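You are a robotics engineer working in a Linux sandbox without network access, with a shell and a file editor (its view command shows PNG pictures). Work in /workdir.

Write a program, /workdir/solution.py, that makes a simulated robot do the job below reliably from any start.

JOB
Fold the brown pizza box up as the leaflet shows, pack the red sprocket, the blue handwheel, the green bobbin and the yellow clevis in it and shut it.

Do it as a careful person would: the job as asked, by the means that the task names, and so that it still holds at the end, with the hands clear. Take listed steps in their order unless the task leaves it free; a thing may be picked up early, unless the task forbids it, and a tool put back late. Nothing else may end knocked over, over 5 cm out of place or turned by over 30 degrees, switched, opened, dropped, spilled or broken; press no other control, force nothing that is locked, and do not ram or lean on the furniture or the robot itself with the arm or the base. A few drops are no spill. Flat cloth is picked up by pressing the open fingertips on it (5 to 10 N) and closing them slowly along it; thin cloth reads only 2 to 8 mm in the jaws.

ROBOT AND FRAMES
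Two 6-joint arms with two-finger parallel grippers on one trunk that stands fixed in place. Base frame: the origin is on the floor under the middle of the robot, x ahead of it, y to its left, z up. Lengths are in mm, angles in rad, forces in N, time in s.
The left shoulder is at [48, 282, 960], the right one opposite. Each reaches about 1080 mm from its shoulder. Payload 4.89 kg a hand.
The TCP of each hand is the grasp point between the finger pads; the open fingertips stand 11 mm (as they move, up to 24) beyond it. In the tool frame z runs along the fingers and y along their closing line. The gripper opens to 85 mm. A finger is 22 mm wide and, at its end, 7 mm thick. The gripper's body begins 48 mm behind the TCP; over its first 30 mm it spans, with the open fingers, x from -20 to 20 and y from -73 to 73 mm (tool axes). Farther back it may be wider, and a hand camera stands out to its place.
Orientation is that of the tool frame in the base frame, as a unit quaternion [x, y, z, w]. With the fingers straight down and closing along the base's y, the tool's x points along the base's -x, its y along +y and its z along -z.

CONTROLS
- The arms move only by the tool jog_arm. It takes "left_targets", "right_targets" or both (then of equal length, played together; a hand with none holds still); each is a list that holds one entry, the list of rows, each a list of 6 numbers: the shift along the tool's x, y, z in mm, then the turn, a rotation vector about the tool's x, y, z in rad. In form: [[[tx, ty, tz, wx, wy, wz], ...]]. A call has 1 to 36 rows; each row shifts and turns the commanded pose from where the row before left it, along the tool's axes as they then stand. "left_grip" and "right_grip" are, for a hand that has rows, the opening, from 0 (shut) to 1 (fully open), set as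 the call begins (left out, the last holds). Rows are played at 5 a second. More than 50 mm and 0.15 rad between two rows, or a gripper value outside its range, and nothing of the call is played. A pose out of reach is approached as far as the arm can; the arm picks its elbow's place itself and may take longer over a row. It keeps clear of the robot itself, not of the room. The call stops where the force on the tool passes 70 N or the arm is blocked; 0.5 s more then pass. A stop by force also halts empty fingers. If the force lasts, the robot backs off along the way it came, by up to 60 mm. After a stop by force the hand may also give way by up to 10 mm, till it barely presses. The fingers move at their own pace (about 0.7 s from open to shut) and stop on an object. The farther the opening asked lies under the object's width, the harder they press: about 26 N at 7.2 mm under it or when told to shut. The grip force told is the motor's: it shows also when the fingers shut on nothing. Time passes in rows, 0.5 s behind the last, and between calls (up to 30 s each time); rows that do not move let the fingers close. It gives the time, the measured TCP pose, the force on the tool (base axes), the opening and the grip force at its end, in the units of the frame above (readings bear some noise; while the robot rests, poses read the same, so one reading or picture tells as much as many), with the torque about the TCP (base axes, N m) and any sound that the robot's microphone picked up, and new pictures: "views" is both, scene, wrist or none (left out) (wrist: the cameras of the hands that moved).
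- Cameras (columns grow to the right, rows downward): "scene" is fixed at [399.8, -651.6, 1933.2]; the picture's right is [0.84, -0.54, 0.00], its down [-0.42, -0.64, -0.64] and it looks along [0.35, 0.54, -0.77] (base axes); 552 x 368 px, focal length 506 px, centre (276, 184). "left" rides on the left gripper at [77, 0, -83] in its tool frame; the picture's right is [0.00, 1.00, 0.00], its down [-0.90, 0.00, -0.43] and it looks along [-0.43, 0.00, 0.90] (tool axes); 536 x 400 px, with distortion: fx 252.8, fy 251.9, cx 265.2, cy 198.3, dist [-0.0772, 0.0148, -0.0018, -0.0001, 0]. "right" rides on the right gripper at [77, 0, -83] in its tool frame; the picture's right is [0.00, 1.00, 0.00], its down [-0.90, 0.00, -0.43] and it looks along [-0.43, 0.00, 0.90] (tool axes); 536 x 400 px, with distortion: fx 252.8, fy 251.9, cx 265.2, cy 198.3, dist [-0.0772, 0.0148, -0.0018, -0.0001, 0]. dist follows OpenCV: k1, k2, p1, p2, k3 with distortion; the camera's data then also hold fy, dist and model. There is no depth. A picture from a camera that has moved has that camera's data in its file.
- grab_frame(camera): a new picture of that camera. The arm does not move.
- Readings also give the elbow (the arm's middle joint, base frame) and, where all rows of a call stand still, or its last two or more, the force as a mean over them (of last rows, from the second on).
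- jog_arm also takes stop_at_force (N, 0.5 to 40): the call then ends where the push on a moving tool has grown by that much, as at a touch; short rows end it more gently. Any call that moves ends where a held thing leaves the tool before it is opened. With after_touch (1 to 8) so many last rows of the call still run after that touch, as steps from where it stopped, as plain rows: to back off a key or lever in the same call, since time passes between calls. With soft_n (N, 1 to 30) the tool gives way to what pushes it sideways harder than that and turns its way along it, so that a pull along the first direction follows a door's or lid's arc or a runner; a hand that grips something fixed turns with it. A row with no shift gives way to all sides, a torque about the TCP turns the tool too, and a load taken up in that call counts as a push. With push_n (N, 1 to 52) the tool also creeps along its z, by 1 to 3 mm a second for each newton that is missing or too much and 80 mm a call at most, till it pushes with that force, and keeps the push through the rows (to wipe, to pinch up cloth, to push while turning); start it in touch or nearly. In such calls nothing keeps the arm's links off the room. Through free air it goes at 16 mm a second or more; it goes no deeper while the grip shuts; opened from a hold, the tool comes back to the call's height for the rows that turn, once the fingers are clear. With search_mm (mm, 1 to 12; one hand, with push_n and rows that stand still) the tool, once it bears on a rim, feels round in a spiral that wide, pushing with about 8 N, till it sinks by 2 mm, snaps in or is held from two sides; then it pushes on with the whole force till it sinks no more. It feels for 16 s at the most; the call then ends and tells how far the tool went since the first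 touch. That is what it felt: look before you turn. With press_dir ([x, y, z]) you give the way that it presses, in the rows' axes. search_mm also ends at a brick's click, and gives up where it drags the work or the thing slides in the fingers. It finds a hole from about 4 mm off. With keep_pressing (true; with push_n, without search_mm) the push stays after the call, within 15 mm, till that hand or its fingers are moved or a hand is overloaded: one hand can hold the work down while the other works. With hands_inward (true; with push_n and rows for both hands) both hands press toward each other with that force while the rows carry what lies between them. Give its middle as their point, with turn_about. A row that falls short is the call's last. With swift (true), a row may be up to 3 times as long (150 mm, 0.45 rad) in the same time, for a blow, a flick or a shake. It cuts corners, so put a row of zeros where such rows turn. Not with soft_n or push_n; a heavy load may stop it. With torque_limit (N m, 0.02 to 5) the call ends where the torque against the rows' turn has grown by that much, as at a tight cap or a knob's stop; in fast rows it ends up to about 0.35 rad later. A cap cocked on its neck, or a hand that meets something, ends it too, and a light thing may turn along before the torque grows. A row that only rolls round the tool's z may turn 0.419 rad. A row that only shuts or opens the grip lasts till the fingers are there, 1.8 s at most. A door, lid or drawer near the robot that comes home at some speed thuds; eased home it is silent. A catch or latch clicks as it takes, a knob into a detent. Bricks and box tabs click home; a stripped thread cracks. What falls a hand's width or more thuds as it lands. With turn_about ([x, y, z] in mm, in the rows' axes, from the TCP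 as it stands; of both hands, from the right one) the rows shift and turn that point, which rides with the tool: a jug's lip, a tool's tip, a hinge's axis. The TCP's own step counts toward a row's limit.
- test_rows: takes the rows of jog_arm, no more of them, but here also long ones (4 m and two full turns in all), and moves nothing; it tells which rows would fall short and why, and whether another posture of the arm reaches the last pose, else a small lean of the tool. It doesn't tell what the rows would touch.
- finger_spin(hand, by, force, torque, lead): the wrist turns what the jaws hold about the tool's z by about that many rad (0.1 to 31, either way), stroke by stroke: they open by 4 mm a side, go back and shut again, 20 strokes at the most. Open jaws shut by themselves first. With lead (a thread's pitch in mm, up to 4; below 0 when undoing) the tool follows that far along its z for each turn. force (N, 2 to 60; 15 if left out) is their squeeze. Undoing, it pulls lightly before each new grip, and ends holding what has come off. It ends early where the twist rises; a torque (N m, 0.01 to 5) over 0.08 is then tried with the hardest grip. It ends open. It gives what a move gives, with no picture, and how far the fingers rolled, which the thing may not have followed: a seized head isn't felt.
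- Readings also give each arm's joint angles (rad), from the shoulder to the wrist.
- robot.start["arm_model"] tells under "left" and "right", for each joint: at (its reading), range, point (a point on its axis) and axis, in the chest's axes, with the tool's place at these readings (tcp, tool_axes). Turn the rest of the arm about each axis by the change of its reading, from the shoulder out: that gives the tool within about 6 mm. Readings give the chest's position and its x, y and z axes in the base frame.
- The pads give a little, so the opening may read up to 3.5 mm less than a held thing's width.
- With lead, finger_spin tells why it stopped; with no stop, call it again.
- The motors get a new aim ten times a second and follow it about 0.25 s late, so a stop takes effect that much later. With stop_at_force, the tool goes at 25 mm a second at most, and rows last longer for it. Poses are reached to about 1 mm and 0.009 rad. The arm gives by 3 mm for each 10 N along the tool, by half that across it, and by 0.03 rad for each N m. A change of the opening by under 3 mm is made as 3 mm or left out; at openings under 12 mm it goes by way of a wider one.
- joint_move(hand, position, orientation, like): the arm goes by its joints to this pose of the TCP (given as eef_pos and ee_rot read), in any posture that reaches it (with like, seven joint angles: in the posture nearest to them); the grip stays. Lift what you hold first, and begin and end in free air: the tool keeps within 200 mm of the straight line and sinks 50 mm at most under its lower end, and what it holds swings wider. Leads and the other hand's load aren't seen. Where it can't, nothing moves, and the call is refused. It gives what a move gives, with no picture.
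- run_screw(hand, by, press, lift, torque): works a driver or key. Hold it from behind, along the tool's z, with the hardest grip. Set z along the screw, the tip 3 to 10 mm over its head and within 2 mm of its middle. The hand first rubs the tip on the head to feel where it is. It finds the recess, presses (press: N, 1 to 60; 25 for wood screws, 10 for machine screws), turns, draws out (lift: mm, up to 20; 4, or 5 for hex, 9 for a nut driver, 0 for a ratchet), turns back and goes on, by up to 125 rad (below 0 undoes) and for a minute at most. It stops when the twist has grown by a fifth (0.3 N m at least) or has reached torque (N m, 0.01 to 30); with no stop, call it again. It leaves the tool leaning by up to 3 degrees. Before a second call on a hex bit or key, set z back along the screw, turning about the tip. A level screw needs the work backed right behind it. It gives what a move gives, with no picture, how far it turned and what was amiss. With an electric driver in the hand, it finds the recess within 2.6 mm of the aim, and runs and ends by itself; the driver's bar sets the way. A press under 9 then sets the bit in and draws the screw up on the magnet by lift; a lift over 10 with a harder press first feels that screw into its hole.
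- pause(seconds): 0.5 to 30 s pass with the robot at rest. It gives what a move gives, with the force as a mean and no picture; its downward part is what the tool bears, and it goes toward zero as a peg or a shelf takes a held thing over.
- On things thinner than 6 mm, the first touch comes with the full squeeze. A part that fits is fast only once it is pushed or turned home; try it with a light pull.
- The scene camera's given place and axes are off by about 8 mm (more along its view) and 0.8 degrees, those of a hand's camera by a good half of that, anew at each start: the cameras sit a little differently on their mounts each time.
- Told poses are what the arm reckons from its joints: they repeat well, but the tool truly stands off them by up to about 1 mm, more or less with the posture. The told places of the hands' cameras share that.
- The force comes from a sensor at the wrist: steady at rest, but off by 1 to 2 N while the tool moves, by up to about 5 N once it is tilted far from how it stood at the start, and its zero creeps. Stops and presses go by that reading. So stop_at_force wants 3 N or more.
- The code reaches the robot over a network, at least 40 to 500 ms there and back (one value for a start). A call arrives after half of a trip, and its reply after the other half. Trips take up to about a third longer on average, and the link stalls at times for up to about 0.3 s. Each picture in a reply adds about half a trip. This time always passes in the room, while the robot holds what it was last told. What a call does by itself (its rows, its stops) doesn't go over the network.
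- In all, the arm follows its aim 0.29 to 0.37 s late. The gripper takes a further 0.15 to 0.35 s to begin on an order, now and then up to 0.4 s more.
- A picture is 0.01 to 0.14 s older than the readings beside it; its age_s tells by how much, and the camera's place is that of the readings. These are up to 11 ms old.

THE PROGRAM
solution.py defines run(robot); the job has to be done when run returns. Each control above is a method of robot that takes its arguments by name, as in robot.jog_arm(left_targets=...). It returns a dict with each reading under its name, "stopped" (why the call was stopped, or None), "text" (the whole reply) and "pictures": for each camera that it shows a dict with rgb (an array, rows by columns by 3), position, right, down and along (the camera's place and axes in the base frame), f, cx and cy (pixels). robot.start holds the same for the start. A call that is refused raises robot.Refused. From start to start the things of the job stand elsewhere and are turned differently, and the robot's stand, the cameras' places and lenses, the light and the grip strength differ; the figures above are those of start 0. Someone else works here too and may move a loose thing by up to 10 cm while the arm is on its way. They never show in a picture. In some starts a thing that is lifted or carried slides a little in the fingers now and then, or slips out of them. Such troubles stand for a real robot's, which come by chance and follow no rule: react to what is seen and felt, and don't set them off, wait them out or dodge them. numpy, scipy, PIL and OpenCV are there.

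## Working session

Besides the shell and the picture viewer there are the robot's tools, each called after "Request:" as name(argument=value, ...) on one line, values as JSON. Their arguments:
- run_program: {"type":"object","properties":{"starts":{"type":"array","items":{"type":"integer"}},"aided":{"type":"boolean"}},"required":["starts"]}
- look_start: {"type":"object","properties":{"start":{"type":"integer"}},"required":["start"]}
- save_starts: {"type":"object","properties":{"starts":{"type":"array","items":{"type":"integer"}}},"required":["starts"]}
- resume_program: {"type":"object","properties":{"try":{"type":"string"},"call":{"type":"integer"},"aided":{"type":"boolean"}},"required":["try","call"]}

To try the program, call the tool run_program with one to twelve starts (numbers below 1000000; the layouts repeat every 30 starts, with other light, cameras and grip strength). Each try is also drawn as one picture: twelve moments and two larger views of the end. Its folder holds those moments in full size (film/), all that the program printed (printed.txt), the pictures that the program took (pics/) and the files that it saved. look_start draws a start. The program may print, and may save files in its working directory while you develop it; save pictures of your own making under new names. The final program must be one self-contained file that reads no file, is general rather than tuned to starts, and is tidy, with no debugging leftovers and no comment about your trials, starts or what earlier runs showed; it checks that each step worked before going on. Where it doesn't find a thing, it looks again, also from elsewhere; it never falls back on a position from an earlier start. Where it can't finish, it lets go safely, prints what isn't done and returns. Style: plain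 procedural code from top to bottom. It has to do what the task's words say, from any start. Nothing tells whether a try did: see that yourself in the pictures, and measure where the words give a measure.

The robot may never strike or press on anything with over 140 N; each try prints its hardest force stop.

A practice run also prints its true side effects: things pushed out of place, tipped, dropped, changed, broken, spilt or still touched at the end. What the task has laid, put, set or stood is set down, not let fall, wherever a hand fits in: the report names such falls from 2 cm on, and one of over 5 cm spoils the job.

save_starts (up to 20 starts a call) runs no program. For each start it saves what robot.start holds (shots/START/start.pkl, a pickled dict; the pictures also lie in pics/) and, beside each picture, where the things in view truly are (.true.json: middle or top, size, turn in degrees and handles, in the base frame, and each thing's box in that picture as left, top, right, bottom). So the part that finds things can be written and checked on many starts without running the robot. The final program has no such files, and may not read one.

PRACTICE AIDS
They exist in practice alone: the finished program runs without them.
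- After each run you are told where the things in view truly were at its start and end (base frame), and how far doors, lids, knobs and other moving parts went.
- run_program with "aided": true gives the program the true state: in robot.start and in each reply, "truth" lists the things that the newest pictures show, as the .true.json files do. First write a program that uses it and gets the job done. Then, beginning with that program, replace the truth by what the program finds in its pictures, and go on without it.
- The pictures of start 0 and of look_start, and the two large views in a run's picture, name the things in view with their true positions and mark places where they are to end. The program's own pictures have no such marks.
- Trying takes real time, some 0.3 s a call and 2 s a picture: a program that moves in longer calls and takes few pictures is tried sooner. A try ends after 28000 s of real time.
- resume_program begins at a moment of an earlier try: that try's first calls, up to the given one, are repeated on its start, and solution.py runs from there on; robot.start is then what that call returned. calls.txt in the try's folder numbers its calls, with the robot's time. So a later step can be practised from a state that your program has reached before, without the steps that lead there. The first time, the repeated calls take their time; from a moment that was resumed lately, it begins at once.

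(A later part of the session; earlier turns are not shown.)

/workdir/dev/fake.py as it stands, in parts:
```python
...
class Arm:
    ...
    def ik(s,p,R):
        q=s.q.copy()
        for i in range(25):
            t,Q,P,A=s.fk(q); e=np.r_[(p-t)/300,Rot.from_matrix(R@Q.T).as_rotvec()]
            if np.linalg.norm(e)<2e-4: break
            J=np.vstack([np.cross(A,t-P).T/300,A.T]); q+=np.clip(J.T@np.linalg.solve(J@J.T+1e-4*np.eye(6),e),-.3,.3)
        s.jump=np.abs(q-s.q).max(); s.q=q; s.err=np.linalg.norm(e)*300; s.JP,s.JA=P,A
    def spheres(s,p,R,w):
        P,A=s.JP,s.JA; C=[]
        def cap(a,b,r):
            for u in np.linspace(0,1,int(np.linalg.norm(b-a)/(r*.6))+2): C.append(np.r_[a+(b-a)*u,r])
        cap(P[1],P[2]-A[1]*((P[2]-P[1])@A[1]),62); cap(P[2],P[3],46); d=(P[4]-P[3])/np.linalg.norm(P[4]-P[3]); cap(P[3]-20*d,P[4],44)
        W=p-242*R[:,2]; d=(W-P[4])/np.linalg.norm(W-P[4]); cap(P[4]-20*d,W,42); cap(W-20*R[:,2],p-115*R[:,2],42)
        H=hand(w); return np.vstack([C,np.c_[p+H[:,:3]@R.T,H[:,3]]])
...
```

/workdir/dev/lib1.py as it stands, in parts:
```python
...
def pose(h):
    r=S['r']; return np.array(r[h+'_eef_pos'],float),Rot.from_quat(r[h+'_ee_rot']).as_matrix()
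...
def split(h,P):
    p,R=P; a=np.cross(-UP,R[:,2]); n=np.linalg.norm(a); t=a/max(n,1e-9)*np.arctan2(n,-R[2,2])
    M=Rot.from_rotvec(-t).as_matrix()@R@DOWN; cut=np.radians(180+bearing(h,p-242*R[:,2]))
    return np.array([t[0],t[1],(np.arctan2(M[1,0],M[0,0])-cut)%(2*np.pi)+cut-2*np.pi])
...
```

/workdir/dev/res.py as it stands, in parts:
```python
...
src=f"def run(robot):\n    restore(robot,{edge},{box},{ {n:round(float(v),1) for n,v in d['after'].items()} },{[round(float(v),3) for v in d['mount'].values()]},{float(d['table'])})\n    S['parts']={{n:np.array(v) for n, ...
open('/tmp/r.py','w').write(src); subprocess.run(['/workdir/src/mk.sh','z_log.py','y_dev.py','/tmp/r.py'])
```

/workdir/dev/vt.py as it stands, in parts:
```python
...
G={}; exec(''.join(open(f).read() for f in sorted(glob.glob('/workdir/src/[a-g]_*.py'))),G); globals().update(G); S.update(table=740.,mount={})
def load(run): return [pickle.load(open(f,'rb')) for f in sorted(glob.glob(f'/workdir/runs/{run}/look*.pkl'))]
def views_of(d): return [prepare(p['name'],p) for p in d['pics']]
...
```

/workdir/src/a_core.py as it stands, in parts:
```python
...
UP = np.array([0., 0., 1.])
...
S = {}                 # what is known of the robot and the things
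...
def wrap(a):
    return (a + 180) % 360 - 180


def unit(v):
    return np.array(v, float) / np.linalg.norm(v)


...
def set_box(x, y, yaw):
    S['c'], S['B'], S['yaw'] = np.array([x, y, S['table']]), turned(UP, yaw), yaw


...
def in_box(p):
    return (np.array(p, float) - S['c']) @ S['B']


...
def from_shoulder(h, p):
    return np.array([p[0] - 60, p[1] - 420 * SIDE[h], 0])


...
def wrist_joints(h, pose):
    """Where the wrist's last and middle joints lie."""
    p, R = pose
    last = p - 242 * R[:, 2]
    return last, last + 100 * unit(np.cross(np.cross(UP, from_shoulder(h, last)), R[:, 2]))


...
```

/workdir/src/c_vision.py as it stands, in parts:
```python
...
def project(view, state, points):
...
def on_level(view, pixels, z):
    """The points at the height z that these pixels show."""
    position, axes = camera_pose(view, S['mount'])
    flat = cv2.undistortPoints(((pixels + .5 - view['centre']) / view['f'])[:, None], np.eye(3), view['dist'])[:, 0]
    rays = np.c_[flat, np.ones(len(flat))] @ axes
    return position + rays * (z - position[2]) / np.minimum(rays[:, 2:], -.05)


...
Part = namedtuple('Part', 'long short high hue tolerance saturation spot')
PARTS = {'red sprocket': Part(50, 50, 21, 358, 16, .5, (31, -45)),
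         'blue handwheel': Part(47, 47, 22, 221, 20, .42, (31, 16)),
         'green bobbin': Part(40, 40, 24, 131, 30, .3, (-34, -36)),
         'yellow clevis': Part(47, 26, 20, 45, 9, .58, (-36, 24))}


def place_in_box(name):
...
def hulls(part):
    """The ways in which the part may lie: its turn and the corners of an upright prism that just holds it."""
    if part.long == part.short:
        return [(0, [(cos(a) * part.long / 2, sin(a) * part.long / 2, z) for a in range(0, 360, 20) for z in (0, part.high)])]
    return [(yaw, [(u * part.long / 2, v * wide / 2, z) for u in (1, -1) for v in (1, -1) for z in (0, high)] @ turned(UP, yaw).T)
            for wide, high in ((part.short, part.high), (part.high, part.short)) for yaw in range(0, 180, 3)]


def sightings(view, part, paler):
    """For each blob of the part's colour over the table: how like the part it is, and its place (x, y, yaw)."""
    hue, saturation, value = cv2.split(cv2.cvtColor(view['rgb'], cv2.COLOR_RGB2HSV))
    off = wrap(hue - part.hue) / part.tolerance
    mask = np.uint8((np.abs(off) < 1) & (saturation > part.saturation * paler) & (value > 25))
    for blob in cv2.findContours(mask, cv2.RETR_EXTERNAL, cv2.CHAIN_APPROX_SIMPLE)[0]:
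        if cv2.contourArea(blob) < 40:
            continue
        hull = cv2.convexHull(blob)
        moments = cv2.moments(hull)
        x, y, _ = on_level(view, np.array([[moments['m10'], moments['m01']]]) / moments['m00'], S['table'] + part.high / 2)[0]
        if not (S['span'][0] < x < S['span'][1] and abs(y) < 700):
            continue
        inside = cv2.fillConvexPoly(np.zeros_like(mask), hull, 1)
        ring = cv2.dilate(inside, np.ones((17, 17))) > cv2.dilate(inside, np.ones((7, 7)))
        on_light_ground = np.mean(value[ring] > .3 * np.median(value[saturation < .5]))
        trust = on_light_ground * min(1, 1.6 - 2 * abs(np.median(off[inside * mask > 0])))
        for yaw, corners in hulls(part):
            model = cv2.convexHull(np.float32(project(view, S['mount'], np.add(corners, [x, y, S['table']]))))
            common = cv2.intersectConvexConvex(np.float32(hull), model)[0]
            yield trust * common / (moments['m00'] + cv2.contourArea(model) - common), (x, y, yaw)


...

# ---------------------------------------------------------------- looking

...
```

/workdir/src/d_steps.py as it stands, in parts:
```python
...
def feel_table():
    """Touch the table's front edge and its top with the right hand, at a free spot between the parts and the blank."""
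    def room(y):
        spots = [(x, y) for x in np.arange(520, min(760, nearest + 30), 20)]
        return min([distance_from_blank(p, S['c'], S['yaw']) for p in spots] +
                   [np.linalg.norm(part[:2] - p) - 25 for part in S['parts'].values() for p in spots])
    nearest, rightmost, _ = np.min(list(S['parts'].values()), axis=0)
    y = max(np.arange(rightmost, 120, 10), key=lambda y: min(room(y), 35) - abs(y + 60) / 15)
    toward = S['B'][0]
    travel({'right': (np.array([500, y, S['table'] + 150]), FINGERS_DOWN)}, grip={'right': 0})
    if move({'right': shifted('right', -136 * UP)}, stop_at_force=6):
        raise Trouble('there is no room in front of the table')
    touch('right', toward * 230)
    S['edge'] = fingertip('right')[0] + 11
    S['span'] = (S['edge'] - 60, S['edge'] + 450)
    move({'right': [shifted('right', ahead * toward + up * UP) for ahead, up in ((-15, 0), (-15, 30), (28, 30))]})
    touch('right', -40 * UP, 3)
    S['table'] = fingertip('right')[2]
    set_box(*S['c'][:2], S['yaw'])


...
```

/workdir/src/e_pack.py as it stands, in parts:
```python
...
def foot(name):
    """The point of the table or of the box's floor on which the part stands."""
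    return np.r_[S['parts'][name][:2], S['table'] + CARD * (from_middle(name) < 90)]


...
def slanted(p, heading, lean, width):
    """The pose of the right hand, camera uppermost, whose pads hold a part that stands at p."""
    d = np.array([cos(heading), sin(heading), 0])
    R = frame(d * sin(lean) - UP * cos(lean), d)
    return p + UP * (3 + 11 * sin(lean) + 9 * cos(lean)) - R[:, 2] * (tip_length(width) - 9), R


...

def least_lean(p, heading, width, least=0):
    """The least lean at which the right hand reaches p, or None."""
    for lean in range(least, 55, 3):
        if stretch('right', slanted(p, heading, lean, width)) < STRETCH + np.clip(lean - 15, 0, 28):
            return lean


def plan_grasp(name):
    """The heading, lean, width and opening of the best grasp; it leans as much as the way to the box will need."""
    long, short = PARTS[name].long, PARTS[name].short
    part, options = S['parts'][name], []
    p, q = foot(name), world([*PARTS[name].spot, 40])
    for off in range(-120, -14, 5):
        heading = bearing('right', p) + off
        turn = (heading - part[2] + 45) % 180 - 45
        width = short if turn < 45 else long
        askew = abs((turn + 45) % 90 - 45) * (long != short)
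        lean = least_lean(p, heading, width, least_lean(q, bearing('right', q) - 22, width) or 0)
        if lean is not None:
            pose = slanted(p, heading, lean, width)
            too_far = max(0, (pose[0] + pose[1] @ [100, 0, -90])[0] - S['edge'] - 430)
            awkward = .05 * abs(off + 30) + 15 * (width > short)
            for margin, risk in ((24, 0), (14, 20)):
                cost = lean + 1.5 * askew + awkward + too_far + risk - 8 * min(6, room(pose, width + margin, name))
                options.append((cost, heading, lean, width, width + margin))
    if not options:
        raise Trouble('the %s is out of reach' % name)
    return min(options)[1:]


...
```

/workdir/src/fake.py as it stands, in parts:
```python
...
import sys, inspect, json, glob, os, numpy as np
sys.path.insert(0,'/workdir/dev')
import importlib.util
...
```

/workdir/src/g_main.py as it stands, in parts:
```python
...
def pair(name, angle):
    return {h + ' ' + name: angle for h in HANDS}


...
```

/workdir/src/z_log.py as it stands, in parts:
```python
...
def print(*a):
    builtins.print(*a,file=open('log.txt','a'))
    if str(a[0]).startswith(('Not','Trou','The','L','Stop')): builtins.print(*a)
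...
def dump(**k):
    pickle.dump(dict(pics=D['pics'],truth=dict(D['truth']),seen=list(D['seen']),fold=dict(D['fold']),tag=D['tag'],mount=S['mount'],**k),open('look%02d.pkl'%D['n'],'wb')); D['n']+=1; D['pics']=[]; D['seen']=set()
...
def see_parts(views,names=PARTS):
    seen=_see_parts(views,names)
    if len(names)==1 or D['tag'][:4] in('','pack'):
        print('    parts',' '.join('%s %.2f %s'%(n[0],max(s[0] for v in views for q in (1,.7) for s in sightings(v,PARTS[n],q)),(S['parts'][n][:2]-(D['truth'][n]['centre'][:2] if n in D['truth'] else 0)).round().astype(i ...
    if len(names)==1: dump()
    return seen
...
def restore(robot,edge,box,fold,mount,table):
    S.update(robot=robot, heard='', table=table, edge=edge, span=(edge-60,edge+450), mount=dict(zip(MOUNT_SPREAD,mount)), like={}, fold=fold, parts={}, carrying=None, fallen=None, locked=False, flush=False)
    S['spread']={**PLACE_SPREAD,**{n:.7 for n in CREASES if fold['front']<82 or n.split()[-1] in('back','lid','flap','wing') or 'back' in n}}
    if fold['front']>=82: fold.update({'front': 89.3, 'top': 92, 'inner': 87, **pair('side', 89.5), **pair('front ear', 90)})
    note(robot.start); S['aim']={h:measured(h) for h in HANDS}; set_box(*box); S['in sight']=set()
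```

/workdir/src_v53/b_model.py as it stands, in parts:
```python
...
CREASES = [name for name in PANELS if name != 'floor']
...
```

```bash
cd /workdir; python3 - <<'EOF'
import json,sys
sys.path.insert(0,'/workdir/dev'); from sub import sub
sub('e_pack.py','''def least_lean(''','''def jutting(pose):
    """How far the right hand's camera or the forearm reach, low down, past the parts' place toward other furniture."""
    camera, middle = pose[0] + pose[1] @ [84, 0, -92], wrist_joints('right', pose)[1]
    forearm = middle + 150 * unit(np.cross(from_shoulder('right', middle), UP))
    aside = [min(S['rightmost'] - 70 - y, S['table'] + 185 - z) + r for (_, y, z), r in ((camera, 20), (forearm, 45))]
    return max(0, camera[0] - S['edge'] - 415, *aside)


def least_lean(''')
sub('e_pack.py','''            too_far = max(0, (pose[0] + pose[1] @ [100, 0, -90])[0] - S['edge'] - 430)
            awkward = .05 * abs(off + 30) + 15 * (width > short)
''','''            awkward = .05 * abs(off + 30) + 15 * (width > short) + jutting(pose)
''')
sub('e_pack.py','''awkward + too_far + risk''','''awkward + risk''')
sub('d_steps.py','''    nearest, rightmost, _ = np.min(list(S['parts'].values()), axis=0)
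    y = max(np.arange(rightmost, 120, 10)''','''    nearest, S['rightmost'], _ = np.min(list(S['parts'].values()), axis=0)
    y = max(np.arange(S['rightmost'], 120, 10)''')
sub('z_log.py',"S.update(robot=robot, heard='',","S.update(rightmost=-250, robot=robot, heard='',")
EOF
cat > /tmp/mc.py <<'EOF'
import sys; sys.path.insert(0,'/workdir/dev')
from vt import *
import fake
rng=np.random.default_rng(int(sys.argv[1])); J=G['jutting']; out=[]
for i in range(70):
    edge=rng.choice([584,584,634,684]); end=rng.choice([-334,-384,-434,-484]); name=rng.choice(['red sprocket','yellow clevis'])
    p=np.array([edge+rng.uniform(50,385),end+rng.uniform(60,130),rng.uniform(0,180)*(name[0]=='y')])
    S.update(edge=edge+5,parts={name:p},rightmost=p[1]+rng.uniform(0,40),fold={**dict.fromkeys(CREASES,0),'back':32,'front':90,'top':92,'inner':87,**pair('side',89),**pair('wing',68),'flap':68,**pair('back ear',85),**pair('front ear',90)}); set_box(max(745,edge+117),170,90)
    row=[]
    for j in (lambda pose:max(0,(pose[0]+pose[1]@[100,0,-90])[0]-S['edge']-430),J):
        G['jutting']=j
        try: h,lean,w,wide=plan_grasp(name)
        except Exception as e: row+=[np.nan]*4; continue
        P,R=slanted(foot(name),h,lean,w); a=fake.Arm('right')
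        from scipy.spatial.transform import Slerp,Rotation as Ro
        sl=Slerp([0,1],Ro.from_matrix([a.R0,R]))
        for u in np.linspace(0,1,10): a.ik(a.t+(P-a.t)*u,sl(u).as_matrix())
        C=a.spheres(P,R,wide)
        d=min((np.linalg.norm(np.maximum(0,np.c_[x0-C[:,0],C[:,1]-y0,C[:,2]-z0]),axis=1)-C[:,3]).min() for x0,y0,z0 in((edge-110,end-16,905),(edge+95,end-120,1420)))
        row+=[d,h,lean,w]
    out.append(row)
    if min(row[0],row[4])<6 or row[3]!=row[7]: print(name[0],p[0].round()-edge,p[1].round()-end,np.round(row).astype(int))
o=np.array(out); print('hits',(o[:,0]<0).sum(),(o[:,4]<0).sum(),'lean',np.nanmean(o[:,[2,6]],0))
EOF
(python3 /tmp/mc.py 1 > /tmp/f1.txt & python3 /tmp/mc.py 2 > /tmp/f2.txt; wait); cat /tmp/f1.txt /tmp/f2.txt
```

```text
y 98.0 126.0 [  49 -122    0   26   57  -32    0   47]
y 187.0 98.0 [ 29 -85   9  47  41 -15   9  26]
r 375.0 96.0 [-12 -28  33  50 -12 -28  33  50]
y 320.0 127.0 [ 46 -65   0  47  48 -10   0  26]
y 192.0 101.0 [ 14 -85   0  47  30 -15   0  26]
r 328.0 64.0 [-14 -38  33  50  39 -68  39  50]
y 282.0 73.0 [ -13 -107    0   26    5  -17    0   47]
r 232.0 74.0 [  4 -32  24  50  17 -52  24  50]
y 172.0 91.0 [   9 -114    0   26   37  -24    0   47]
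r 145.0 82.0 [  3 -27  24  50  16 -47  24  50]
y 218.0 65.0 [ -4 -94   9  26  -4 -94   9  26]
y 313.0 81.0 [  6 -43   0  26   6 -38   0  26]
r 365.0 74.0 [  4 -31  24  50  12 -46  24  50]
y 59.0 91.0 [  26 -114    9   26   40  -24    9   47]
r 238.0 87.0 [-24 -27  33  50  47 -72  33  50]
y 295.0 102.0 [  23 -120    0   26   31  -35    0   47]
y 61.0 73.0 [ -4 -57   0  26  -4 -57   0  26]
r 102.0 96.0 [  4 -26  24  50  15 -41  24  50]
r 95.0 63.0 [ -9 -41  33  50  43 -81  33  50]
y 364.0 62.0 [-12 -71   6  47 -10 -66   6  47]
y 268.0 102.0 [ 15 -82   0  47  44 -22   0  26]
r 179.0 61.0 [  4 -37  24  50  17 -57  24  50]
y 258.0 68.0 [-15 -69   0  47  -5 -14   0  26]
r 373.0 105.0 [-24 -20  33  50 -24 -20  33  50]
r 106.0 79.0 [  1 -39  33  50  54 -79  33  50]
y 320.0 79.0 [   1 -121    0   26   10  -36    0   47]
y 108.0 94.0 [  10 -110    0   26   39  -20    0   47]
hits 10 6 lean [15.6 15.6]
r 323.0 66.0 [-26 -32  33  50  12 -57  33  50]
y 181.0 73.0 [  -8 -115    0   26   20  -25    0   47]
y 157.0 125.0 [ 38 -96   0  26  58 -21   0  47]
r 85.0 74.0 [-14 -36  33  50  44 -76  33  50]
r 349.0 103.0 [  5 -27  24  50  23 -47  24  50]
y 225.0 75.0 [ -9 -71   0  47  -9 -71   0  47]
r 252.0 68.0 [  3 -32  24  50   9 -42  24  50]
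y 242.0 103.0 [ 16 -87   0  26  46 -22   0  47]
r 236.0 63.0 [  2 -29  24  50   7 -39  24  50]
y 54.0 81.0 [ -6 -87   0  47  27 -17   0  26]
y 379.0 91.0 [ -1 -32  27  47  -1 -32  27  47]
y 70.0 75.0 [-12 -77   0  26  19 -17   0  47]
y 147.0 67.0 [-19 -88   0  47  14 -18   0  26]
r 136.0 93.0 [ -3 -34  33  50  56 -74  33  50]
y 131.0 71.0 [ -14 -107    0   26   15  -17    0   47]
y 297.0 128.0 [  53 -125    0   26   58  -40    0   47]
r 75.0 112.0 [-14 -25  33  50  56 -65  33  50]
r 349.0 77.0 [  4 -31  24  50  22 -56  24  50]
r 166.0 107.0 [ -5 -29  33  50  66 -74  33  50]
r 349.0 127.0 [  2 -25  33  50   2 -25  33  50]
y 196.0 76.0 [-10 -79   0  47  25 -24   0  26]
y 100.0 63.0 [-19 -68   0  26 -19 -68   0  26]
r 303.0 85.0 [  4 -31  24  50  25 -56  24  50]
y 151.0 126.0 [ 41 -73   0  47  58 -13   0  26]
y 166.0 94.0 [  9 -75   0  47  30 -15   0  26]
y 357.0 124.0 [  5 -19  27  47   5 -19  27  47]
y 165.0 86.0 [  14 -129    0   26   20  -44    0   47]
r 335.0 114.0 [ -7 -26  33  50  12 -36  33  50]
y 333.0 96.0 [  13 -112    0   26   38  -22    0   47]
y 261.0 61.0 [  0 -54   9  47   0 -54   9  47]
hits 15 3 lean [14.2 14.2]
```

```bash
cd /workdir; python3 - <<'EOF'
import json,sys
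sys.path.insert(0,'/workdir/dev'); from sub import sub
sub('e_pack.py','''    aside = [min(S['rightmost'] - 70 - y, S['table'] + 185 - z) + r for (_, y, z), r in ((camera, 20), (forearm, 45))]
    return max(0, camera[0] - S['edge'] - 415, *aside)
''','''    aside = [min(S['rightmost'] - 75 - y, S['table'] + 180 - z) + r for (_, y, z), r in ((camera, 20), (forearm, 45))]
    return max(0, camera[0] - S['edge'] - 415) + max(0, *aside)
''')
EOF
cat > /tmp/y4.py <<'EOF'
import sys; sys.path.insert(0,'/workdir/dev')
from vt import *
S['span']=(574,1084); tiles=[]
for run,k,j,c in (('056_start702',31,0,(760,140)),('056_start702',31,1,(760,140)),('056_start702',33,-1,(740,135)),('056_start702',40,-1,(740,135)),('056_start738',33,0,(782,130)),('056_start738',33,1,(782,130)),('056_start738',34,-1,(782,130))):
    d=pickle.load(open(f'/workdir/runs/{run}/look{k:02d}.pkl','rb')); S['mount']=d['mount']
    v=views_of(d)[j]
    px=project(v,S['mount'],np.array([[*c,750.]]))[0]
    x,y=np.clip(px,[56,56],[476,340]).astype(int); w=np.s_[y-56:y+56,x-56:x+56]
    im=np.uint8(np.clip(v['rgb'],0,255))[w]
    h,s,val=cv2.split(cv2.cvtColor(v['rgb'],cv2.COLOR_RGB2HSV))
    ms=[((np.abs(wrap(h-45))<9)&(s>t)&(val>25))[w] for t in (.58,.406)]
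    tiles.append(np.vstack([im[:,:,::-1],cv2.applyColorMap(np.uint8(np.clip((h[w]-25)/30,0,1)*255),cv2.COLORMAP_JET),cv2.applyColorMap(np.uint8(np.clip((s[w]-.3)/.6,0,1)*255),cv2.COLORMAP_JET),np.dstack([np.uint8(ms[0])*255,np.uint8(ms[1])*255,np.uint8(ms[0])*255])]))
cv2.imwrite('/tmp/y1.png',cv2.resize(np.hstack(tiles),None,fx=2,fy=2,interpolation=cv2.INTER_NEAREST))
EOF
python3 /tmp/y4.py
```

```text
(no output)
```

View /tmp/y1.png

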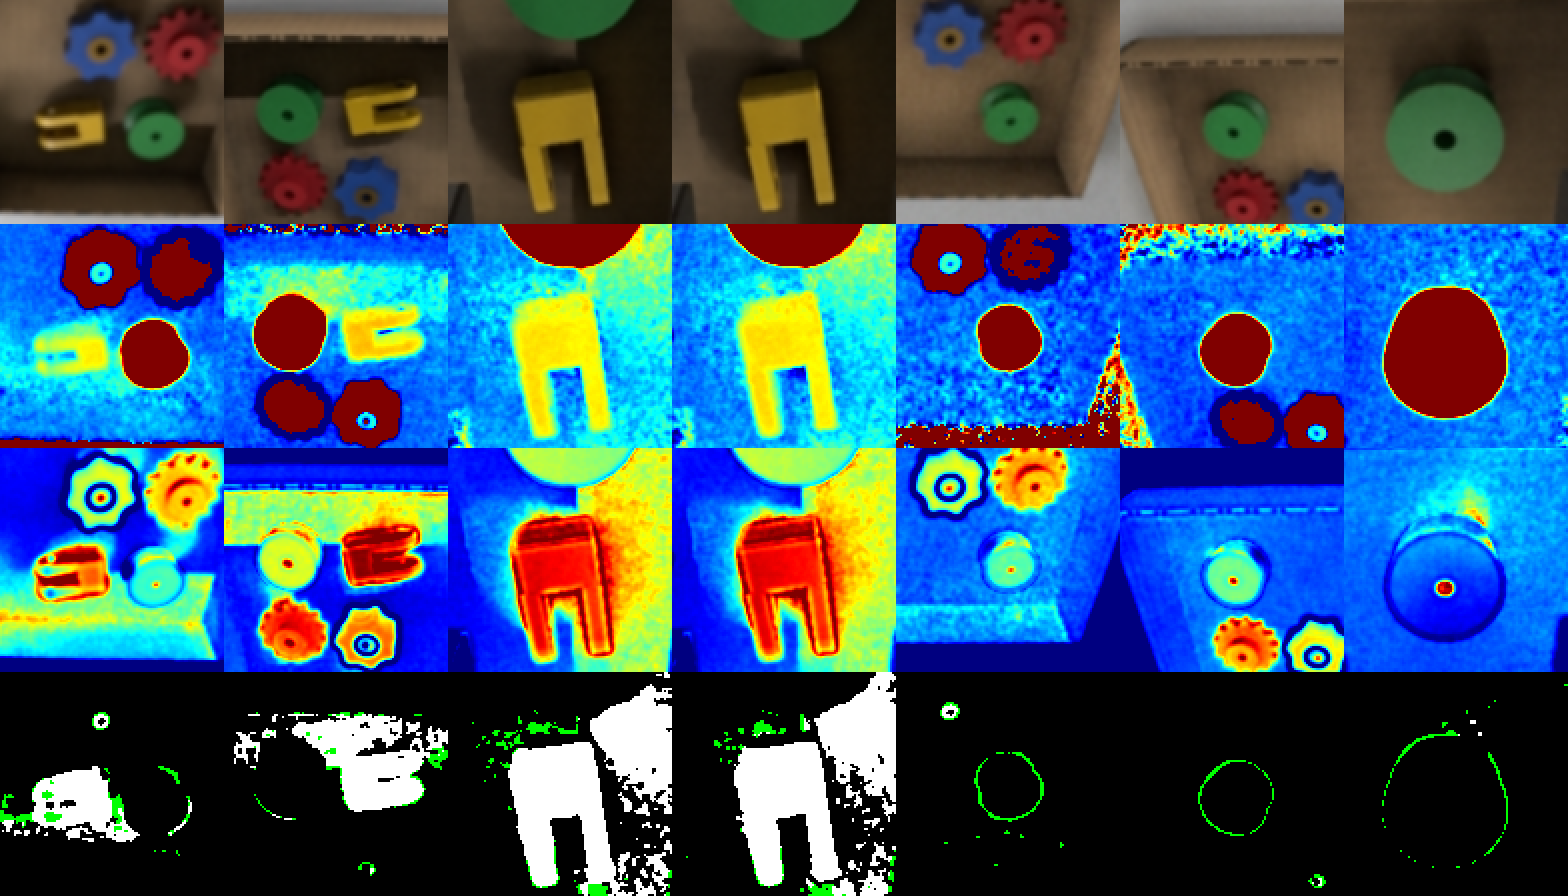

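```bash
cd /workdir; python3 - <<'EOF'
import sys; sys.path.insert(0,'/workdir/dev'); from sub import sub
s=open('src/c_vision.py').read()
a=s.index('def sightings('); b=s.index('# ---------------------------------------------------------------- looking')
s=s[:a]+'''def sightings(view, part, paler, vivid):
    """For each blob of the part's colour over the table: how like the part it is, and its place (x, y, yaw)."""
    hue, saturation, value = cv2.split(cv2.cvtColor(view['rgb'], cv2.COLOR_RGB2HSV))
    off = wrap(hue - part.hue) / part.tolerance
    mask = np.uint8((np.abs(off) < 1) & (saturation > part.saturation * paler) & (saturation * value > vivid))
    for blob in cv2.findContours(mask, cv2.RETR_EXTERNAL, cv2.CHAIN_APPROX_SIMPLE)[0]:
        if cv2.contourArea(blob) < 40:
            continue
        hull = cv2.convexHull(blob)
        moments = cv2.moments(hull)
        x, y, _ = on_level(view, np.array([[moments['m10'], moments['m01']]]) / moments['m00'], S['table'] + part.high / 2)[0]
        inside = cv2.fillConvexPoly(np.zeros_like(mask), hull, 1)
        if not (S['span'][0] < x < S['span'][1] and abs(y) < 700 and mask[inside > 0].mean() > .45):
            continue
        trust = min(1, 1.6 - 2 * abs(np.median(off[inside * mask > 0])))
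        if np.abs(in_box([x, y, 0])[:2]).max() > 100:
            ring = cv2.dilate(inside, np.ones((17, 17))) > cv2.dilate(inside, np.ones((7, 7)))
            trust *= np.mean(value[ring] > .3 * np.median(value[saturation < .5]))
        for yaw, corners in hulls(part):
            model = cv2.convexHull(np.float32(project(view, S['mount'], np.add(corners, [x, y, S['table']]))))
            common = cv2.intersectConvexConvex(np.float32(hull), model)[0]
            yield trust * common / (moments['m00'] + cv2.contourArea(model) - common), (x, y, yaw)


def see_parts(views, names=PARTS):
    """Take over the places of the parts that the views show; returns their names."""
    seen = set()
    for name in names:
        found = [sighting for view in views for limits in LIGHTS for sighting in sightings(view, PARTS[name], *limits)]
        likeness, place = max(found, default=(0, None))
        if likeness > .5:
            S['parts'][name] = np.array(place)
            seen.add(name)
    return seen


'''+s[b:]
open('src/c_vision.py','w').write(s)
sub('c_vision.py','''         'yellow clevis': Part(47, 26, 20, 45, 9, .58, (-36, 24))}
''','''         'yellow clevis': Part(47, 26, 20, 45, 9, .58, (-36, 24))}
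LIGHTS = (1, 14), (.7, 14), (.7, 45)  # colour limits (share of the saturation, least chroma) for plain light, glare and shade
''')
sub('z_log.py',"for q in (1,.7) for s in sightings(v,PARTS[n],q))","for q in LIGHTS for s in sightings(v,PARTS[n],*q))")
EOF
cat > /tmp/y2.py <<'EOF'
import sys; sys.path.insert(0,'/workdir/dev')
from vt import *
import pickle,json,os
E=json.load(open('/workdir/src/edges.json'))
out=[]; MS=[(1,14),(.7,14),(.7,30),(.7,45),(1,45),(.7,62),(1.25,30)]
runs=sorted(glob.glob('/workdir/runs/041_*')+glob.glob('/workdir/runs/05[16]_*')+glob.glob('/workdir/runs/038_*'))[int(sys.argv[1])::2]
for r in runs:
    n=int(r.split('start')[1]); e=E[str(n%30)]+5; set_box(0,0,0)
    fs=sorted(glob.glob(r+'/look*.pkl'))
    for i,f in enumerate(fs):
        d=pickle.load(open(f,'rb'))
        if 'box' in d: set_box(*d['box'])
        if not (i<2 or i%6==0 or d['tag'][:4] in('pack','sett')): continue
        S['mount']=d.get('mount',{}); S['span']=(e-60,e+450) if i else (500,1150)
        for j,v in enumerate(views_of(d)):
            for name,part in PARTS.items():
                for m in MS:
                    best={}
                    for l,(x,y,yaw) in sightings(v,part,*m):
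                        if l>best.get((x,y),(0.3,))[0]: best[x,y]=(l,yaw)
                    t=d['truth'].get(name)
                    for (x,y),(l,yaw) in best.items(): out.append((os.path.basename(r),i,j,d['tag'],len(d['pics']),name,m,float(l),x,y,yaw,t and (*t['centre'][:2],t['yaw']),np.abs(in_box([x,y,0])[:2]).max()<90))
pickle.dump(out,open('/tmp/y2_%s.pkl'%sys.argv[1],'wb'))
EOF
time (python3 /tmp/y2.py 0 & python3 /tmp/y2.py 1; wait)
```

```text
real	3m0.231s
user	5m5.423s
sys	0m4.854s
```

```bash
cd /workdir; cat /tmp/y2.py; echo ------; cat /tmp/y3.py; echo ------; cat src/c_vision.py
```

```text
import sys; sys.path.insert(0,'/workdir/dev')
from vt import *
import pickle,json,os
E=json.load(open('/workdir/src/edges.json'))
out=[]; MS=[(1,14),(.7,14),(.7,30),(.7,45),(1,45),(.7,62),(1.25,30)]
runs=sorted(glob.glob('/workdir/runs/041_*')+glob.glob('/workdir/runs/05[16]_*')+glob.glob('/workdir/runs/038_*'))[int(sys.argv[1])::2]
for r in runs:
    n=int(r.split('start')[1]); e=E[str(n%30)]+5; set_box(0,0,0)
    fs=sorted(glob.glob(r+'/look*.pkl'))
    for i,f in enumerate(fs):
        d=pickle.load(open(f,'rb'))
        if 'box' in d: set_box(*d['box'])
        if not (i<2 or i%6==0 or d['tag'][:4] in('pack','sett')): continue
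        S['mount']=d.get('mount',{}); S['span']=(e-60,e+450) if i else (500,1150)
        for j,v in enumerate(views_of(d)):
            for name,part in PARTS.items():
                for m in MS:
                    best={}
                    for l,(x,y,yaw) in sightings(v,part,*m):
                        if l>best.get((x,y),(0.3,))[0]: best[x,y]=(l,yaw)
                    t=d['truth'].get(name)
                    for (x,y),(l,yaw) in best.items(): out.append((os.path.basename(r),i,j,d['tag'],len(d['pics']),name,m,float(l),x,y,yaw,t and (*t['centre'][:2],t['yaw']),np.abs(in_box([x,y,0])[:2]).max()<90))
pickle.dump(out,open('/tmp/y2_%s.pkl'%sys.argv[1],'wb'))
------
import pickle,numpy as np,collections
O=sum([pickle.load(open('/tmp/y2_%d.pkl'%k,'rb')) for k in (0,1)],[])
# reference places per run and part: all strong sightings with the old threshold
ref=collections.defaultdict(list)
for o in O:
    if o[6]==1 and o[7]>.7: ref[o[0],o[5]].append(o[8:10])
for name in ('red sprocket','blue handwheel','green bobbin','yellow clevis'):
    for paler in (1,.7):
        T=[];F=[]
        for o in O:
            if o[5]==name and o[6]==paler:
                r=np.array(ref[o[0],name]); (T if len(r) and np.linalg.norm(r-o[8:10],axis=1).min()<25 else F).append(o)
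        l=np.array([o[7] for o in T]); hov=np.array([o[7] for o in T if o[4]==1])
        print(name,paler,'true n',len(T),'pct',np.percentile(l,[5,25,50]).round(2),'hover min',np.sort(hov)[:4].round(2),'| false >.45:',[(o[0][:3]+o[0][9:],o[1],round(o[7],2),round(o[8]),round(o[9])) for o in sorted(F,key=lambda o:-o[7]) if o[7]>.45][:6])
# accuracy at hover in aided runs, taking the better of both thresholds
B={}
for o in O:
    if o[4]==1 and o[11] and o[7]>.5:
        k=(o[0],o[1],o[5]); B.setdefault(k,{})[o[6]]=o
for name in ('red sprocket','blue handwheel','green bobbin','yellow clevis'):
    for mode in ('old','best'):
        e=[]
        for k,v in B.items():
            if k[2]==name and 1 in v:
                o=v[1] if mode=='old' else max(v.values(),key=lambda o:o[7])
                d=np.subtract(o[8:10],o[11][:2])
                if np.linalg.norm(d)<30: e.append((np.linalg.norm(d),abs((o[10]-o[11][2]+90)%180-90)))
        e=np.array(e); print(name,mode,len(e),'pos',np.percentile(e[:,0],[50,90,100]).round(1),'yaw',np.percentile(e[:,1],[50,90,100]).round() if name[0]=='y' else '')
for o in O:
    if o[0]=='051_start650' and o[4]==1 and o[5][0]=='y' and o[6]==.7: print(o[1],round(o[7],2),round(o[8]),round(o[9]),o[10],end=' | ')
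------


# ---------------------------------------------------------------- pictures

def prepare(camera, picture):
    """A view: the camera's data, the colours with the cast taken out, how brown each pixel is and where the hand is not."""
    rgb = np.float32(picture['rgb'])
    for limit in (.3, .15):
        grey = rgb[(np.ptp(rgb, axis=2) < limit * rgb.max(2)) & (rgb.min(2) > 60) & (rgb.max(2) < 250)]
        white = np.median(grey / grey[:, 1:2], axis=0) if len(grey) > 1000 else np.ones(3, np.float32)
        rgb /= white
    view = {'camera': camera, 'position': np.array(picture['position']), 'dist': np.array(picture.get('dist', np.zeros(5))),
            'axes': np.array([picture['right'], picture['down'], picture['along']]), 'rgb': cv2.GaussianBlur(rgb, (0, 0), .8),
            'f': np.array([picture['f'], picture.get('fy', picture['f'])]), 'centre': np.array([picture['cx'], picture['cy']])}
    r, g, b = view['rgb'].transpose(2, 0, 1)
    view['brown'], view['free'] = r - b, np.ones(r.shape, np.uint8)
    fingers = np.array(mirrored([(.13, .06), (.17, .24), (.39, .28), (1.2, .85)]))
    cv2.fillPoly(view['free'], [np.int32(fingers * view['f'] + view['centre'])], 0)
    chroma = (r - b) / (r + b + 20)
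    view['card'] = np.clip((np.minimum(chroma, .75 - chroma) - .13) / .06, -1, 1) * view['free']
    return view


def take_view(camera):
    return prepare(camera, S['robot'].grab_frame(camera=camera)['pictures'][camera])


def camera_pose(view, state):
    """The camera's place and axes, set right by what is known of its mount."""
    error = np.array([state.get((view['camera'], i), 0.) for i in range(6)])
    return view['position'] + error[:3] @ view['axes'], cv2.Rodrigues(np.radians(error[3:]))[0] @ view['axes']


def project(view, state, points):
    position, axes = camera_pose(view, state)
    x, y, z = ((points - position) @ axes.T).T
    x, y = np.clip(np.array([x, y]) / np.maximum(z, 20), -1.5, 1.5)
    (k1, k2, p1, p2, k3), r = view['dist'], x * x + y * y
    gain = 1 + r * (k1 + r * (k2 + r * k3)) + 2 * p1 * y + 2 * p2 * x
    return np.column_stack([x * gain + p2 * r, y * gain + p1 * r]) * view['f'] + view['centre'] - .5


def on_level(view, pixels, z):
    """The points at the height z that these pixels show."""
    position, axes = camera_pose(view, S['mount'])
    flat = cv2.undistortPoints(((pixels + .5 - view['centre']) / view['f'])[:, None], np.eye(3), view['dist'])[:, 0]
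    rays = np.c_[flat, np.ones(len(flat))] @ axes
    return position + rays * (z - position[2]) / np.minimum(rays[:, 2:], -.05)


def sample(image, pixels):
    return cv2.remap(image, np.float32(pixels), None, cv2.INTER_LINEAR)


# ---------------------------------------------------------------- finding the box
# A state of the box is a dict of x, y, yaw and the crease angles; it also carries the errors of the cameras' mounts.

PLACE_SPREAD = {'x': 10, 'y': 10, 'yaw': 3}
MOUNT_SPREAD = {(h, i): 3 if i < 3 else .3 for h in HANDS for i in range(6)}


def known_state():
    return {**S['mount'], **S['fold'], 'x': S['c'][0], 'y': S['c'][1], 'yaw': S['yaw']}


def rim(outline, spacing):
    """Points along a panel's outline on both faces, the corners first, each with a second point 1 mm further on."""
    corners = np.array(outline, float)
    points = []
    for a, b in zip(corners, np.roll(corners, -1, axis=0)):
        n = int(np.linalg.norm(b - a) / spacing) + 1
        points += [[[*(a + (b - a) * u + unit(b - a) * on), z] for on in (0, 1)] for u in np.arange(n) / n for z in (0, CARD)]
    return np.array(points)


COARSE_RIMS = {name: rim(panel[3], 50)[:, 0] for name, panel in PANELS.items()}
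FINE_RIMS = {name: rim(panel[3], 6) for name, panel in PANELS.items()}


def placed(state, rims):
    """The rims' points in the base frame."""
    B, c = turned(UP, state['yaw']), [state['x'], state['y'], S['table']]
    return np.concatenate([rims[name] @ (B @ R).T + (B @ t + c) for name, (R, t) in folded(state).items()])


def silhouette(view, state, points, scale=1):
    pixels = np.int32(((project(view, state, points) + .5) * scale - .5) * 16)
    mask = np.zeros(np.multiply(view['free'].shape, scale), np.uint8)
    for panel in np.split(pixels, np.cumsum([len(r) for r in COARSE_RIMS.values()])[:-1]):
        cv2.fillConvexPoly(mask, cv2.convexHull(panel), 1, shift=4)
    return mask


def cover(views, state):
    """The card pixels less the other pixels that the box covers in this state."""
    points, total = placed(state, COARSE_RIMS), 0
    for view in views:
        mask = silhouette(view, state, points)
        total += cv2.mean(view['card'], mask)[0] * cv2.countNonZero(mask)
    return total


def slide_to_fit(views, state, steps):
    """Shift and turn the box, by ever smaller steps, as long as it covers more card."""
    best = cover(views, state)
    for step in steps:
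        before = None
        while before != best:
            before = best
            for name, change in [(name, s * step * size) for name, size in (('x', 1), ('y', 1), ('yaw', .3)) for s in (1, -1)]:
                other = {**state, name: state[name] + change}
                score = cover(views, other)
                if score > best + 1:
                    best, state = score, other
    return state


def bend_to_fit(views, state, names):
    """Try each named crease through its whole range; it stays as it is unless another angle is clearly better."""
    for name in names:
        now = state[name]
        options = [{**state, name: a} for a in [now, *range(-15, 126, 5)]]
        state = max(options, key=lambda other: cover(views, other) - 20 * (other is not options[0]) - abs(other[name] - now) / 2)
    return state


def match_outline(view, state, reach):
    """For the rim points on the silhouette: their index, pixel, outward normal and how far out the card's edge is seen."""
    points = placed(state, FINE_RIMS)
    pixels = project(view, state, points[:, 0])
    along = project(view, state, points[:, 1]) - pixels
    normals = along[:, ::-1] * [1, -1] / (np.linalg.norm(along, axis=1, keepdims=True) + 1e-9)
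    mask = silhouette(view, state, placed(state, COARSE_RIMS), 4)

    def across(image, offsets, scale=1):
        return sample(image, (pixels[:, None] + normals[:, None] * np.array(offsets)[:, None] + .5) * scale - .5)
    normals *= 1 - 2 * np.float32(across(mask, [1], 4))
    usable = across(view['free'], [-reach - 2, reach + 2]).all(1) & (across(mask, [-2, .6, 2, 4], 4) == [1, 0, 0, 0]).all(1)
    offsets = np.arange(-reach, reach + .1, .125)
    fall = across(view['brown'], offsets - 1) - across(view['brown'], offsets + 1)
    fall *= across(view['card'], offsets + 3) < .5
    peak = np.where(fall > .75 * fall.max(1, keepdims=True), fall, 0) * (np.abs(offsets - offsets[fall.argmax(1), None]) < 2)
    out = np.where(fall.max(1) > 6, (peak ** 2) @ offsets / ((peak ** 2).sum(1) + 1e-9), 99)
    return np.flatnonzero(usable), pixels[usable], normals[usable], out[usable]


def fit_outline(views, state, spread):
    """Refine the values named in spread, which tells how well each is known already, on the edges in the views.

    Returns the state and the share of its outline that is then seen where it should be.
    """
    names, sigma, first = list(spread), np.array(list(spread.values())), np.array([state[name] for name in spread])
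    for reach in (9, 7, 5, 4, 3, 3):
        matches = [match_outline(view, state, reach) for view in views]

        def outward(other):
            points = placed(other, FINE_RIMS)[:, 0]
            return np.concatenate([((project(view, other, points[index]) - pixels) * normals).sum(1)
                                   for view, (index, pixels, normals, _) in zip(views, matches)])
        out = np.concatenate([match[3] for match in matches])
        J = np.column_stack([outward({**state, name: state[name] + .1}) / .1 for name in names])
        weight = np.maximum(0, 1 - (out / (reach * .9)) ** 2) ** 2
        now = np.array([state[name] for name in names])
        now += np.linalg.solve(J.T * weight @ J + np.diag(sigma ** -2.), J.T * weight @ out + (first - now) / sigma ** 2)
        state = {**state, **dict(zip(names, now))}
    return state, np.mean(np.abs(out) < 1.5) if len(out) > 50 else 0


def anywhere(views, state):
    """The box put where the card is seen, at the turn that fits best."""
    spots = np.concatenate([on_level(view, np.argwhere(view['card'][::4, ::4] > .9)[:, ::-1] * 4., S['table']) for view in views])
    spots = spots[(np.abs(spots[:, :2] - [800, 150]) < [350, 650]).all(1)]
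    if len(spots) < 100:
        return state
    options = []
    for yaw in state['yaw'] + (np.arange(0, 360, 30) if state['front'] < 30 else np.array([0, -30, 30])):
        x, y, _ = np.median(spots, axis=0) - placed({**state, 'x': 0, 'y': 0, 'yaw': yaw}, COARSE_RIMS).mean(0)
        options.append(slide_to_fit(views, {**state, 'x': x, 'y': y, 'yaw': yaw}, (32, 16, 8)))
    return slide_to_fit(views, max(options, key=lambda other: cover(views, other)), (4, 2))


def guesses(views, expected):
    """States to begin a fit from: first what the last step may have made of the box, then ever less likely ones."""
    before, names = known_state(), [name for name in expected if name in CREASES]
    stages = [{**before, **{name: before[name] + u * (value - before[name]) for name, value in expected.items()}}
              for u in ((1, .5, 0) if expected else (1,))]

    def best(options):
        return max(options, key=lambda state: cover(views, state) + 30 * (state is options[0]))
    yield best([slide_to_fit(views, bend_to_fit(views, state, names), (4, 2)) for state in stages])
    state = best([bend_to_fit(views, slide_to_fit(views, state, (16, 8, 4, 2)), names * 2) for state in stages])
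    yield state
    yield bend_to_fit(views, anywhere(views, state), names)
    yield bend_to_fit(views, state, [name for name in CREASES if name in S['spread']] * 2)


def see_box(views, expected):
    """Take over the state of the box that the views show, if any; expected holds what the last step was to change."""
    found, least = None, .6
    for guess in guesses(views, expected):
        state, share = fit_outline(views, guess, {**S['spread'], **{name: 3 for name in expected if name in CREASES}})
        if share > least:
            found, least = state, share + .05
        if share > .85:
            break
    if found:
        set_box(found['x'], found['y'], found['yaw'])
        S['fold'] = {name: found[name] for name in CREASES}
    return found is not None


# ---------------------------------------------------------------- finding the parts

Part = namedtuple('Part', 'long short high hue tolerance saturation spot')
PARTS = {'red sprocket': Part(50, 50, 21, 358, 16, .5, (31, -45)),
         'blue handwheel': Part(47, 47, 22, 221, 20, .42, (31, 16)),
         'green bobbin': Part(40, 40, 24, 131, 30, .3, (-34, -36)),
         'yellow clevis': Part(47, 26, 20, 45, 9, .58, (-36, 24))}
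LIGHTS = (1, 14), (.7, 14), (.7, 45)  # colour limits (share of the saturation, least chroma) for plain light, glare and shade


def place_in_box(name):
    return in_box([*S['parts'][name][:2], 0])[:2]


def from_middle(name):
    """How far the part lies from the middle of the box's floor, sideways or lengthways."""
    return np.abs(place_in_box(name)).max()


def hulls(part):
    """The ways in which the part may lie: its turn and the corners of an upright prism that just holds it."""
    if part.long == part.short:
        return [(0, [(cos(a) * part.long / 2, sin(a) * part.long / 2, z) for a in range(0, 360, 20) for z in (0, part.high)])]
    return [(yaw, [(u * part.long / 2, v * wide / 2, z) for u in (1, -1) for v in (1, -1) for z in (0, high)] @ turned(UP, yaw).T)
            for wide, high in ((part.short, part.high), (part.high, part.short)) for yaw in range(0, 180, 3)]


def sightings(view, part, paler, vivid):
    """For each blob of the part's colour over the table: how like the part it is, and its place (x, y, yaw)."""
    hue, saturation, value = cv2.split(cv2.cvtColor(view['rgb'], cv2.COLOR_RGB2HSV))
    off = wrap(hue - part.hue) / part.tolerance
    mask = np.uint8((np.abs(off) < 1) & (saturation > part.saturation * paler) & (saturation * value > vivid))
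    for blob in cv2.findContours(mask, cv2.RETR_EXTERNAL, cv2.CHAIN_APPROX_SIMPLE)[0]:
        if cv2.contourArea(blob) < 40:
            continue
        hull = cv2.convexHull(blob)
        moments = cv2.moments(hull)
        x, y, _ = on_level(view, np.array([[moments['m10'], moments['m01']]]) / moments['m00'], S['table'] + part.high / 2)[0]
        inside = cv2.fillConvexPoly(np.zeros_like(mask), hull, 1)
        if not (S['span'][0] < x < S['span'][1] and abs(y) < 700 and mask[inside > 0].mean() > .45):
            continue
        trust = min(1, 1.6 - 2 * abs(np.median(off[inside * mask > 0])))
        if np.abs(in_box([x, y, 0])[:2]).max() > 100:
            ring = cv2.dilate(inside, np.ones((17, 17))) > cv2.dilate(inside, np.ones((7, 7)))
            trust *= np.mean(value[ring] > .3 * np.median(value[saturation < .5]))
        for yaw, corners in hulls(part):
            model = cv2.convexHull(np.float32(project(view, S['mount'], np.add(corners, [x, y, S['table']]))))
            common = cv2.intersectConvexConvex(np.float32(hull), model)[0]
            yield trust * common / (moments['m00'] + cv2.contourArea(model) - common), (x, y, yaw)


def see_parts(views, names=PARTS):
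    """Take over the places of the parts that the views show; returns their names."""
    seen = set()
    for name in names:
        found = [sighting for view in views for limits in LIGHTS for sighting in sightings(view, PARTS[name], *limits)]
        likeness, place = max(found, default=(0, None))
        if likeness > .5:
            S['parts'][name] = np.array(place)
            seen.add(name)
    return seen


# ---------------------------------------------------------------- looking

def lookout(h, heading=0):
    """A pose from which a hand's camera sees the whole box; heading swings the hand round the box."""
    out = turned(UP, SIDE[h] * heading) @ [0, SIDE[h], 0] @ S['B']
    return within_reach(h, reaching(h, [0, 60, 250] + 80 * out, -UP - tan(15) * out, out))


def park(h):
    """Take an idle hand well out of the other's way."""
    p, R = lookout(h)
    move({h: within_reach(h, (p + [0, SIDE[h] * 245, 0], R))}, rest=2)


def withdraw():
    """Take both hands straight up and out to their lookouts."""
    take_stand(HANDS)
    travel({h: lookout(h) for h in HANDS}, 260)
    move({h: S['aim'][h] for h in HANDS}, grip={h: 0 for h in HANDS}, rest=3)
    take_stand(HANDS)


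def search(what, found):
    """Look over the table from high up, from one place after another, until found(views) holds; returns all views."""
    R, views = frame([tan(10), 0, -1], [-1, 0, 0]), []
    for x, y in ((685, 0), (750, -50), (640, 120)):
        take_stand(HANDS)
        travel({h: (np.array([x, y + 80 + 250 * SIDE[h], S['table'] + 350]), R) for h in HANDS}, 300)
        move({h: S['aim'][h] for h in HANDS}, grip={h: 0 for h in HANDS}, rest=4)
        views += [take_view(h) for h in HANDS]
        if found(views):
            return views
    raise Trouble(what + ' could not be found')


def look(expected):
    """Withdraw the hands and find the box and the parts; look again if the box is not where the hands look."""
    for _ in range(3):
        withdraw()
        views, centre = [take_view(h) for h in HANDS], world([0, 60, 0])
        if not see_box(views, expected):
            search('the box', lambda views: see_box(views[-2:], expected))
        elif np.linalg.norm(world([0, 60, 0]) - centre) < 80:
            break
        expected = {}
    S['in sight'] = see_parts(views)


def calibrate():
    """See the flat blank from all round, and so learn how the hands' cameras sit on their mounts."""
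    for _ in range(3):
        look({})
        views = [take_view(h) for h in HANDS]
        for h in HANDS:
            park(OTHER[h])
            views.append(take_view(OTHER[h]))
            for heading in (65, 130):
                move({h: lookout(h, heading)}, rest=2)
                views.append(take_view(h))
            move({h: lookout(h)})
        state, share = fit_outline(views, known_state(), S['spread'])
        if share > .85:
            S['mount'] = {key: state[key] for key in MOUNT_SPREAD}
            S['spread'] = {**PLACE_SPREAD, **{name: .7 for name in CREASES}}
            return look({})
    raise Trouble('the views of the blank do not agree')
```

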